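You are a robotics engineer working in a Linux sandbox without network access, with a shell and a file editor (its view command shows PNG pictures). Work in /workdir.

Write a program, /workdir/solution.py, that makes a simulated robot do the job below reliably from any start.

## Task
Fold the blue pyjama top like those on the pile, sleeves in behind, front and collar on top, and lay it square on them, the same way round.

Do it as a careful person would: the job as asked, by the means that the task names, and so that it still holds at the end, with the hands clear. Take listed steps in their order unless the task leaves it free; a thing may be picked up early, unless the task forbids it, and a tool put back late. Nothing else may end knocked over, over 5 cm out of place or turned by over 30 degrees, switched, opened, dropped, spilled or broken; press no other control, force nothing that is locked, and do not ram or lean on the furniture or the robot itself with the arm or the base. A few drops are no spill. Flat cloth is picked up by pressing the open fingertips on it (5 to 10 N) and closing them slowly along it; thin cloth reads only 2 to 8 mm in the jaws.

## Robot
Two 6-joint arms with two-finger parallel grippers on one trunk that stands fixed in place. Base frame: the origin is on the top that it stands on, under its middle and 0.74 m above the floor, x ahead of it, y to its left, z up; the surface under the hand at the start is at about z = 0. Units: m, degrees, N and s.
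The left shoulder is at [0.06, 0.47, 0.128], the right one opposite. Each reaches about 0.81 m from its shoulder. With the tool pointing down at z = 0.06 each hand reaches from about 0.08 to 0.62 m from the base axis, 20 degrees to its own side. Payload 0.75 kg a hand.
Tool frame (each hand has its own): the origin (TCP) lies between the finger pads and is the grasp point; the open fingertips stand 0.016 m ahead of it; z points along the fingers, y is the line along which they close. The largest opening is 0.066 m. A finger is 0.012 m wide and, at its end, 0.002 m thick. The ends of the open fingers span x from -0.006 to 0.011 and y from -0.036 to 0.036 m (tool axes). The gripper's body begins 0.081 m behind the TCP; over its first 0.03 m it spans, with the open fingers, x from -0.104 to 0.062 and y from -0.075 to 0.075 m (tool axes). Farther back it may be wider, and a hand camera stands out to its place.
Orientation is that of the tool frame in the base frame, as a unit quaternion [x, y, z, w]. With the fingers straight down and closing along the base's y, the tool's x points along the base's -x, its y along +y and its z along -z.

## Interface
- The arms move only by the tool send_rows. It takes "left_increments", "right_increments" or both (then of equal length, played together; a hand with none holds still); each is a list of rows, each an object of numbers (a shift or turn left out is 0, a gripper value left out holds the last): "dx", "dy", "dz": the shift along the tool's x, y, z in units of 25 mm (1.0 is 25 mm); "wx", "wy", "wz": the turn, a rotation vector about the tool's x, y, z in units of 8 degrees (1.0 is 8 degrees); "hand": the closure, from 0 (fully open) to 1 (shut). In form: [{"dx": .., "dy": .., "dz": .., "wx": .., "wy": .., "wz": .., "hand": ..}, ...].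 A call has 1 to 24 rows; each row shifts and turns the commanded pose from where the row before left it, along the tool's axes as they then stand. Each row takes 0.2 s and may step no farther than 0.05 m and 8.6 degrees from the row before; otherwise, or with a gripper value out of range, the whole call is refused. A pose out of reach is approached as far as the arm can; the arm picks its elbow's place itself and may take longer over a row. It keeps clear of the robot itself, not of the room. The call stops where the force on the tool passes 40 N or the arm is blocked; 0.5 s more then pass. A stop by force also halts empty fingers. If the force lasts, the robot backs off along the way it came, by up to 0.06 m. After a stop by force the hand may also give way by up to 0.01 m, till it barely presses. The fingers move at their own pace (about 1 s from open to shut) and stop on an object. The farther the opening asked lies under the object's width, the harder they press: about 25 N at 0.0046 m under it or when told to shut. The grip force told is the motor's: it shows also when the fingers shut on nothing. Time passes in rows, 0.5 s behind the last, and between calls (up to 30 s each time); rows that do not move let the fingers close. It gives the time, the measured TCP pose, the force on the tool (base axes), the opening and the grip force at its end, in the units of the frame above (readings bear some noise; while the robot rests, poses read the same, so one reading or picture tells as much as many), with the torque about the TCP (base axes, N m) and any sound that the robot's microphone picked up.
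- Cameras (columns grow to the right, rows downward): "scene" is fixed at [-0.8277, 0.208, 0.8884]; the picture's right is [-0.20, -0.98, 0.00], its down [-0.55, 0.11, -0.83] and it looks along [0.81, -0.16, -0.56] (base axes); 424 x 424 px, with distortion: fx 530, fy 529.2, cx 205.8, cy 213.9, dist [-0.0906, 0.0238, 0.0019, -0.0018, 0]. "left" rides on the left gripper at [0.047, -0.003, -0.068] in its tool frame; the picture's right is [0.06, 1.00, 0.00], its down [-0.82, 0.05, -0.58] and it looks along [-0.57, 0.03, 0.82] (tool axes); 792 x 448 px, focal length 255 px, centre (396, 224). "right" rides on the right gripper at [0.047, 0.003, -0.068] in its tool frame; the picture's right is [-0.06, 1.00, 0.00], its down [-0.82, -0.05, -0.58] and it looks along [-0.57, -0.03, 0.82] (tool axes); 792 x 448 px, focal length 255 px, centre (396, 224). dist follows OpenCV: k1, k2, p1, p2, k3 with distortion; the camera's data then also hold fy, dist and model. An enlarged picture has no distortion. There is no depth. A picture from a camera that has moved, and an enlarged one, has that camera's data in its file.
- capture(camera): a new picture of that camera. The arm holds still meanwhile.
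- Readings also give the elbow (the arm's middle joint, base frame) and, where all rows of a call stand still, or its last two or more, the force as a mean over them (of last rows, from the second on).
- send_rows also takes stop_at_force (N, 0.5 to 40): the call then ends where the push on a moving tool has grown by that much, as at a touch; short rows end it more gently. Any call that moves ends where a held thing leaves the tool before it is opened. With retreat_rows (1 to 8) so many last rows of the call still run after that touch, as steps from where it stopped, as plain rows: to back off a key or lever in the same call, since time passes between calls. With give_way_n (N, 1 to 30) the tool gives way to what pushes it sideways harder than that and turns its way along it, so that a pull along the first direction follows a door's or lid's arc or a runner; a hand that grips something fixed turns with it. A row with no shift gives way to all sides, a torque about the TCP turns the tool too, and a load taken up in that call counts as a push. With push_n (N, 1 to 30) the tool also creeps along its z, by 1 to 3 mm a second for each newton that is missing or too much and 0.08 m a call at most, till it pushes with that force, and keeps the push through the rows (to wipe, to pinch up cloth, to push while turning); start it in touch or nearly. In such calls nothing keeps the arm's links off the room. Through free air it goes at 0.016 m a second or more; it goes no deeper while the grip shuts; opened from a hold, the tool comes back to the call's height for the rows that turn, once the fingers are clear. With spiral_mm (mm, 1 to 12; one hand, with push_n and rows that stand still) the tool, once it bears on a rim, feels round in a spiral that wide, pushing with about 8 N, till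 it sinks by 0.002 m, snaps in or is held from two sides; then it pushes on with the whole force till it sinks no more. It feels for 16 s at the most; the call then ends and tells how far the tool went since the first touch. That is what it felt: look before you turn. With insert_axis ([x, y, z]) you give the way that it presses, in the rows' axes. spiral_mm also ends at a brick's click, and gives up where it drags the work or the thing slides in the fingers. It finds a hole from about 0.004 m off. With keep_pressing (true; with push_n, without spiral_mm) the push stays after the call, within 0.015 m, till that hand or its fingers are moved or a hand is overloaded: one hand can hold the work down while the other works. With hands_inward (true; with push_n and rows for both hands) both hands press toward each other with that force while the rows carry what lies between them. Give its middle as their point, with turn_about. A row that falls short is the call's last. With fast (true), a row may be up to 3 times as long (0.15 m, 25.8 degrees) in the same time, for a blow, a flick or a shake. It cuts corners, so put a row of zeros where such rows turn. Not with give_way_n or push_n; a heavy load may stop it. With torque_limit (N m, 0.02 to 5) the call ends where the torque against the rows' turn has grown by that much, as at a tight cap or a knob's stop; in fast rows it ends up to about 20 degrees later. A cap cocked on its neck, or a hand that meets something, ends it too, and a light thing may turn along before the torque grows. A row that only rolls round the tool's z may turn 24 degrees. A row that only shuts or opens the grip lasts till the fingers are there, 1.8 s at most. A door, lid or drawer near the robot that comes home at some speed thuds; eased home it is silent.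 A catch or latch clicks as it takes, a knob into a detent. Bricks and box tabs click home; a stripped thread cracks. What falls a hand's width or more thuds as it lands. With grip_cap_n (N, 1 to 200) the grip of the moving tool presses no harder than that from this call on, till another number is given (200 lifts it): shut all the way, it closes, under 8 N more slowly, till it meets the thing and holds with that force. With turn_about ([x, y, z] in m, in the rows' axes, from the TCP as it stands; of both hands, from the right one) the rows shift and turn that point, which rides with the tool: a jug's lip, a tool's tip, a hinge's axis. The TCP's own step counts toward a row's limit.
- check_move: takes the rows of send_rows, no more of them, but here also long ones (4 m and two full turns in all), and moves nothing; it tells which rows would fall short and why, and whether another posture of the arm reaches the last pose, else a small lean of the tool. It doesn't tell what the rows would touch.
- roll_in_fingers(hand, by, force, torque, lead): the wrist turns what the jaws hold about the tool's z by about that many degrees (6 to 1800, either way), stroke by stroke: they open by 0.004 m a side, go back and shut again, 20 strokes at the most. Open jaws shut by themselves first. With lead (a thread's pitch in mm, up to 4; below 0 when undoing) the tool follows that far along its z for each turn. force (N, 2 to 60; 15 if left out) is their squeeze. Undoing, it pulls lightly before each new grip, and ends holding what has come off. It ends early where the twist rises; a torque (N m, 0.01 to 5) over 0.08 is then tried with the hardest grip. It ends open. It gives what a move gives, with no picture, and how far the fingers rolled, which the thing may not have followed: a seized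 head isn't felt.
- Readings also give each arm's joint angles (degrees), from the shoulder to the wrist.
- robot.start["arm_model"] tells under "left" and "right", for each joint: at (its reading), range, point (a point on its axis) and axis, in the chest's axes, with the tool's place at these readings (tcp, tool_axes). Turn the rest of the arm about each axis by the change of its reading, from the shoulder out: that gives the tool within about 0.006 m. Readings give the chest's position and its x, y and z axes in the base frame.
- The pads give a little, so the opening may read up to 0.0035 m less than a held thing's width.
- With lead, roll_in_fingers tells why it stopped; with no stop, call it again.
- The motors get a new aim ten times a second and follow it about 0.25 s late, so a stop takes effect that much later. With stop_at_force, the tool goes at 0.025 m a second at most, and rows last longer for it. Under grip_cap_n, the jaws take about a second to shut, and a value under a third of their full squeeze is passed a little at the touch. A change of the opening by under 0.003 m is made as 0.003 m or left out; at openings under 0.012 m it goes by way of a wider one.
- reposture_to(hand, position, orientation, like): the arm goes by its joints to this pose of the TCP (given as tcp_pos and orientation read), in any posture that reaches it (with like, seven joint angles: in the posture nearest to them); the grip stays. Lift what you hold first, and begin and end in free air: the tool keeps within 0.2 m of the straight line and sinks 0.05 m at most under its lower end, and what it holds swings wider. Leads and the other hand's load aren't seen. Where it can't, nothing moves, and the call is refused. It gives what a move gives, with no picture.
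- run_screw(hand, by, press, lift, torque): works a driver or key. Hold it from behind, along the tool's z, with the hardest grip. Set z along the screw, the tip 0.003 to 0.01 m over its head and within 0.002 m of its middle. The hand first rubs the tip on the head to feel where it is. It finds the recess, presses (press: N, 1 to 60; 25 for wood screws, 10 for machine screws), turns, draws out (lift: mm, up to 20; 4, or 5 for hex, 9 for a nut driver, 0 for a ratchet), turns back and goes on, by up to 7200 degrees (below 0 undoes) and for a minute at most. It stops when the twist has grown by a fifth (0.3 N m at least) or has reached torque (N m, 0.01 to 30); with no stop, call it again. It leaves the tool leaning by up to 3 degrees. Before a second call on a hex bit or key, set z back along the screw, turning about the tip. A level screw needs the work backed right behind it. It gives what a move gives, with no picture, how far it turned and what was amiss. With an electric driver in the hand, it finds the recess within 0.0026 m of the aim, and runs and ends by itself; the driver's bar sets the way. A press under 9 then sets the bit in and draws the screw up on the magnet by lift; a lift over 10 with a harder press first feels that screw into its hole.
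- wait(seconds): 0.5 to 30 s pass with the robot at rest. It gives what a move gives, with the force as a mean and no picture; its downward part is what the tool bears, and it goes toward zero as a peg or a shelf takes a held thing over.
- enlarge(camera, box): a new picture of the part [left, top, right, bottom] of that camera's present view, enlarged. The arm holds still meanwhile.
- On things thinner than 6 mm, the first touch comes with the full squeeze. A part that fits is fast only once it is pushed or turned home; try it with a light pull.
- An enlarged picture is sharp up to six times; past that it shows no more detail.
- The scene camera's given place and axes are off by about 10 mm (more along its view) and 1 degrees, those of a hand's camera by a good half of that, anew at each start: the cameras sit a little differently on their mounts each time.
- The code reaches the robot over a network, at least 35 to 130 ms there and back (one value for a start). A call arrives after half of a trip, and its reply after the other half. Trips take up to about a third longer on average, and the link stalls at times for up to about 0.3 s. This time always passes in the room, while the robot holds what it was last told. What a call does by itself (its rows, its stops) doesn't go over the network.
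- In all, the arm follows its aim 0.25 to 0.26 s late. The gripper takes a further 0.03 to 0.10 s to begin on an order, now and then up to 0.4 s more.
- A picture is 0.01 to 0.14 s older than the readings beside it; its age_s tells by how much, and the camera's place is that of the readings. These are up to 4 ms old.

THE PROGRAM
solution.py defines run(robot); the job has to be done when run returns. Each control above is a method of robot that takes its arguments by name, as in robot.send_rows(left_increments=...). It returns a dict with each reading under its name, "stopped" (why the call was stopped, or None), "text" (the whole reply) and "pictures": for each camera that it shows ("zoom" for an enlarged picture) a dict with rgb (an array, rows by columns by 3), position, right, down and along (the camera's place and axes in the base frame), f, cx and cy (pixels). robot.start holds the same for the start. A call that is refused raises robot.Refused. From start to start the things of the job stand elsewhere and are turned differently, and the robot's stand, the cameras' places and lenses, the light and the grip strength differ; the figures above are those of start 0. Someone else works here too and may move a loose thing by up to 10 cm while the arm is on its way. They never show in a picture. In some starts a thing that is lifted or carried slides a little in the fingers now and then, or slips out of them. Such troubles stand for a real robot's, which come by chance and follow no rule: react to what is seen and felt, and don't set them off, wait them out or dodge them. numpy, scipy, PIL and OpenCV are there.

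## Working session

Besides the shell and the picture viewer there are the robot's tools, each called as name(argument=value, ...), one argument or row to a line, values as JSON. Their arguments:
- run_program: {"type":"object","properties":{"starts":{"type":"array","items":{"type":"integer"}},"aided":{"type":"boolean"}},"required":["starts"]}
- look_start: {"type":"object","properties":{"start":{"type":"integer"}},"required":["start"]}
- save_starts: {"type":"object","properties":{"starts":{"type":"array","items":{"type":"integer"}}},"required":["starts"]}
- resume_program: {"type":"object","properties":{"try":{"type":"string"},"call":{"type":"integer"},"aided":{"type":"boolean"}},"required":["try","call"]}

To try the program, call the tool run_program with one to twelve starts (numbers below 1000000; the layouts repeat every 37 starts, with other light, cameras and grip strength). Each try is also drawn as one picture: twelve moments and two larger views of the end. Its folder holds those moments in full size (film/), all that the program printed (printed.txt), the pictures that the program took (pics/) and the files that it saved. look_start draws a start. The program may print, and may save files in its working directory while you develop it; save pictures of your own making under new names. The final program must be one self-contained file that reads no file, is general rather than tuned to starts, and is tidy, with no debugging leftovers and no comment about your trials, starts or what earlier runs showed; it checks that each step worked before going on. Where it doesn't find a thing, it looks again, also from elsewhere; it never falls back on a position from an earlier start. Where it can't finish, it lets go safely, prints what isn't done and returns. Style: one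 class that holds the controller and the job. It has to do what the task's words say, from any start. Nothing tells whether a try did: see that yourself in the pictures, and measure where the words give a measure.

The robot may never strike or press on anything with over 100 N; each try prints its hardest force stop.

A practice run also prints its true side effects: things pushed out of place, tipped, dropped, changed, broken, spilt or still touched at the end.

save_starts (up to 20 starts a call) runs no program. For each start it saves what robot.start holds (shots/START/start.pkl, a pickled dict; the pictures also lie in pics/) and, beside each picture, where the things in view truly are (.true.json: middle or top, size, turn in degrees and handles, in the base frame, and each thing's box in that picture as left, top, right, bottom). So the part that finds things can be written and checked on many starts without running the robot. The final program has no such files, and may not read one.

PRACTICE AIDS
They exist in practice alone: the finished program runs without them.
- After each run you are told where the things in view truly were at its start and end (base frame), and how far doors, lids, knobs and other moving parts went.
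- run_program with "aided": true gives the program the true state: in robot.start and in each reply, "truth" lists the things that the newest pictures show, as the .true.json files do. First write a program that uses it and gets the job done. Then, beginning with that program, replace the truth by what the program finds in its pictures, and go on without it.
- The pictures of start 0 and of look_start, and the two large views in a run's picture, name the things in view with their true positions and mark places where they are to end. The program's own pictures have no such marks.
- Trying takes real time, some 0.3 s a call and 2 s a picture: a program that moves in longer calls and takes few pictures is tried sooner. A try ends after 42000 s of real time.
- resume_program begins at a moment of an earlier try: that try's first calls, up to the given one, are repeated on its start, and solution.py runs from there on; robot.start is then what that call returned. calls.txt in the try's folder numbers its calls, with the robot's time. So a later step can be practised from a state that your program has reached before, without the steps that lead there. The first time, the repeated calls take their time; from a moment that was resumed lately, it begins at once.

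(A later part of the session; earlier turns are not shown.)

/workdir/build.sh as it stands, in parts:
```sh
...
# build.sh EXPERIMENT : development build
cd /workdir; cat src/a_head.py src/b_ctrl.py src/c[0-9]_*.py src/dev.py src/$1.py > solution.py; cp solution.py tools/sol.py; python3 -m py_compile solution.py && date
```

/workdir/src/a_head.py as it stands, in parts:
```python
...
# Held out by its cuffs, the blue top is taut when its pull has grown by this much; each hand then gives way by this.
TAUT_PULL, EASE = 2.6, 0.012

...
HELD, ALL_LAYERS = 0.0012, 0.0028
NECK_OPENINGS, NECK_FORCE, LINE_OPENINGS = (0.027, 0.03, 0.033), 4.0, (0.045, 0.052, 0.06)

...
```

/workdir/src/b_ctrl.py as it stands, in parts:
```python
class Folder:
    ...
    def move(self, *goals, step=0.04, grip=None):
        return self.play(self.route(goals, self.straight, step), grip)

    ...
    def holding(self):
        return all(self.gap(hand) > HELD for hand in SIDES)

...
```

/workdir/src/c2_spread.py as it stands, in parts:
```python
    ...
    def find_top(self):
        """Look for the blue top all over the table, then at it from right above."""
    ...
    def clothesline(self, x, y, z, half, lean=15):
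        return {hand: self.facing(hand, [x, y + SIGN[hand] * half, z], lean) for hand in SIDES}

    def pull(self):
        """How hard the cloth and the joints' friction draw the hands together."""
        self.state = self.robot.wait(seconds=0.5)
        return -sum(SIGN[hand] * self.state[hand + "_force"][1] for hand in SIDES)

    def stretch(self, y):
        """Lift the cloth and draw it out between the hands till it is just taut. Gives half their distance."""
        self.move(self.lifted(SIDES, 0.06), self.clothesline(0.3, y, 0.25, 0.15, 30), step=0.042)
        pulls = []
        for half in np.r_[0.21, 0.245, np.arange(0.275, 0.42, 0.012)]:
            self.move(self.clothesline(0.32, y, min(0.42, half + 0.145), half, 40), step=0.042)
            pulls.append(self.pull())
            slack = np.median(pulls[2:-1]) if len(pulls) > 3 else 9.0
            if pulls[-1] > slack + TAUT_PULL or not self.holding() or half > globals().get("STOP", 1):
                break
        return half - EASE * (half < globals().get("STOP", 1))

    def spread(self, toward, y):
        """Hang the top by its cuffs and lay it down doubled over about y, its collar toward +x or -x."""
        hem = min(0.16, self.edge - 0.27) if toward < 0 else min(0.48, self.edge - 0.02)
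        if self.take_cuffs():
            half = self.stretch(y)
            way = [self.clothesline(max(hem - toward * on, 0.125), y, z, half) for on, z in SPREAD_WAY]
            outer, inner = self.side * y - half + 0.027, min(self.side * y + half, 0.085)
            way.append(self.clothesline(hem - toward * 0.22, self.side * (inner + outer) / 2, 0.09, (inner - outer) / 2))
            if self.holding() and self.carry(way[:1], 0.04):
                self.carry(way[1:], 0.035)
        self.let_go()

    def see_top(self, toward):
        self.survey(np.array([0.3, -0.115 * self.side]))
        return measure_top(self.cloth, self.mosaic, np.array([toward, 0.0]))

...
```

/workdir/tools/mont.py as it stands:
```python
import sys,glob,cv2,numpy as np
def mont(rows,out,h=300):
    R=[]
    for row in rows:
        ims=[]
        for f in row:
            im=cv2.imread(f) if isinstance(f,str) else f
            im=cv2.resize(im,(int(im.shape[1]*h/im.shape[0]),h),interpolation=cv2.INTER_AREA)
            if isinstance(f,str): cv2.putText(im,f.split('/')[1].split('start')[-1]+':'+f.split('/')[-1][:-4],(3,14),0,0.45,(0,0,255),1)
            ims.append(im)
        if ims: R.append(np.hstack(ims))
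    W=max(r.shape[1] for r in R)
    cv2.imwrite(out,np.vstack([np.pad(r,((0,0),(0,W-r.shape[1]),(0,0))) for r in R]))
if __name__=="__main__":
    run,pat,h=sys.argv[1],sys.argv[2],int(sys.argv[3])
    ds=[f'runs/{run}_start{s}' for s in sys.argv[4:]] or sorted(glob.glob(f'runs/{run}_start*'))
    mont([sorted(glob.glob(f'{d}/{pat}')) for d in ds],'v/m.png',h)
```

View /workdir/v/a.png

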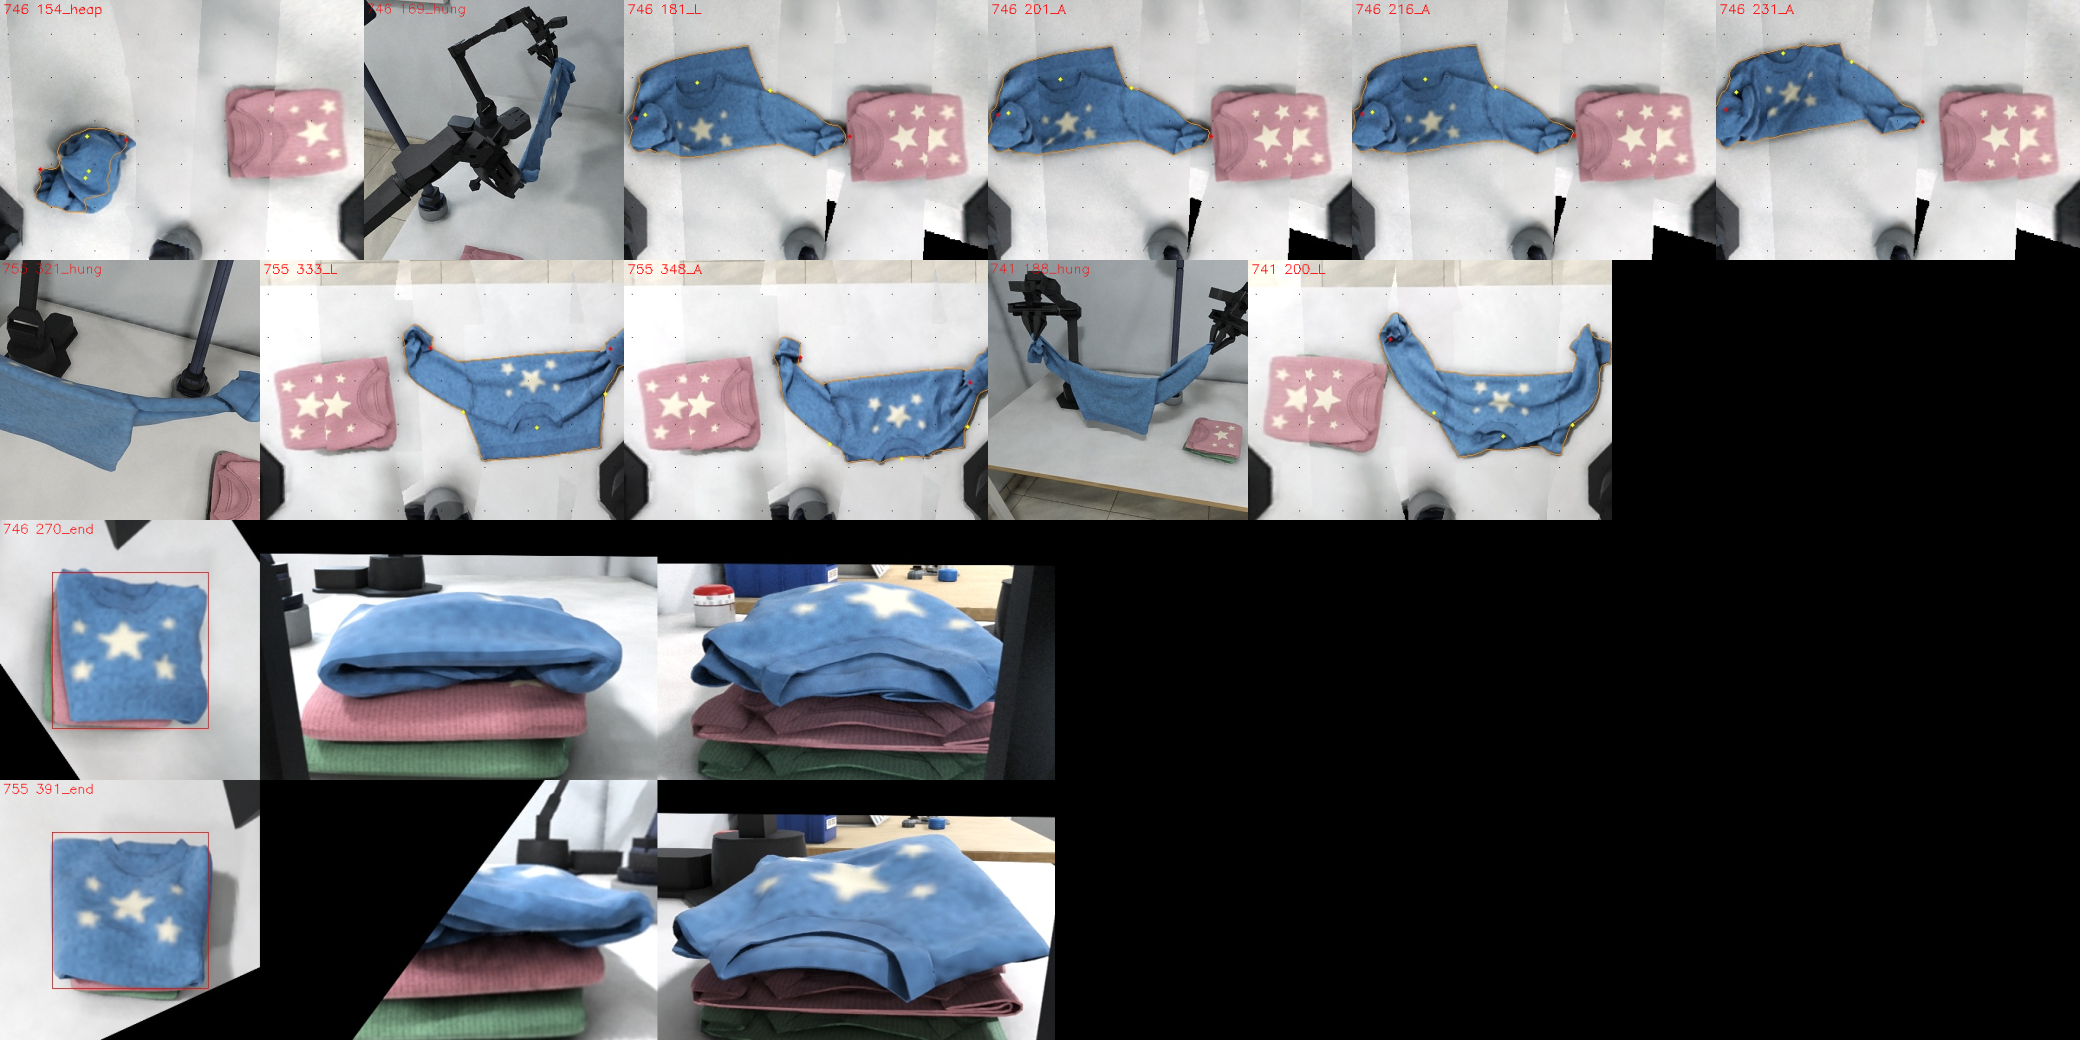

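```bash
cd /workdir; python3 - <<'E'
c=open('src/c2_spread.py').read()
old=c[c.index("        pulls = []\n"):c.index("    def spread(self")]
new='''        for half in np.r_[0.21, 0.25, np.arange(0.27, 0.425, 0.014)]:
            self.move(self.clothesline(0.32, y, min(0.42, half + 0.17), half, 40), step=0.042)
            if self.pull() > TAUT_PULL or not self.holding():
                break
        return half - EASE

'''
c=c.replace(old,new)
open('src/c2_spread.py','w').write(c)
a=open('src/a_head.py').read()
a=a.replace("TAUT_PULL, EASE = 2.6, 0.012","TAUT_PULL, EASE = 9.5, 0.016").replace("(0.027, 0.03, 0.033)","(0.029, 0.031, 0.033)")
open('src/a_head.py','w').write(a)
E
cat > src/e30.py <<'E'
FROM = "052"
def experiment(f):
    for attempt in range(3):
        if attempt: f.find_top()
        f.spread(-f.side, -f.side * (0.16 if attempt else 0.115)); f.see_top(-f.side)
E
./build.sh e30
```

```text
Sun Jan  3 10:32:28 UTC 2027
```

resume_program(
  try="052_start741",
  call=173,
  aided=true,
)

```text
start 741: the program ran to its end; ended at 357 s after 131 calls; force stops 0; side effects: pyjama pile was pushed out of place; pyjama pile was pushed out of place; picture: runs/053_start741/film.png
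truly, at the start (base frame, m): blue pyjama top middle [0.333, -0.177, 0.028], its own corners (two of the hem, then the upper outer ends) [[0.315, -0.271, 0.004], [0.288, -0.063, 0.002], [0.341, -0.161, 0.001], [0.356, -0.173, 0.001]], the middle of its top edge [0.262, -0.15, 0.002], 16% lying open; folded pink pyjama top middle [0.292, 0.268, 0.039], turned 69.0 degrees; folded green pyjama top middle [0.278, 0.261, 0.013], turned 66.0 degrees
truly, at the end (base frame, m): blue pyjama top middle [0.337, -0.101, 0.009], its own corners (two of the hem, then the upper outer ends) [[0.409, -0.498, 0.014], [0.362, 0.08, 0.028], [0.362, 0.112, 0.006], [0.261, -0.204, 0.005]], the middle of its top edge [0.272, -0.03, 0.006], 59% lying open; folded pink pyjama top middle [0.271, 0.227, 0.039], turned 159.0 degrees; folded green pyjama top middle [0.225, 0.23, 0.013], turned 160.0 degrees
truly, parts that move: dial turns from 0 (shut) to 355 (open) degrees: 0 at the start, 0 to 0 on the way, 0 at the end
```

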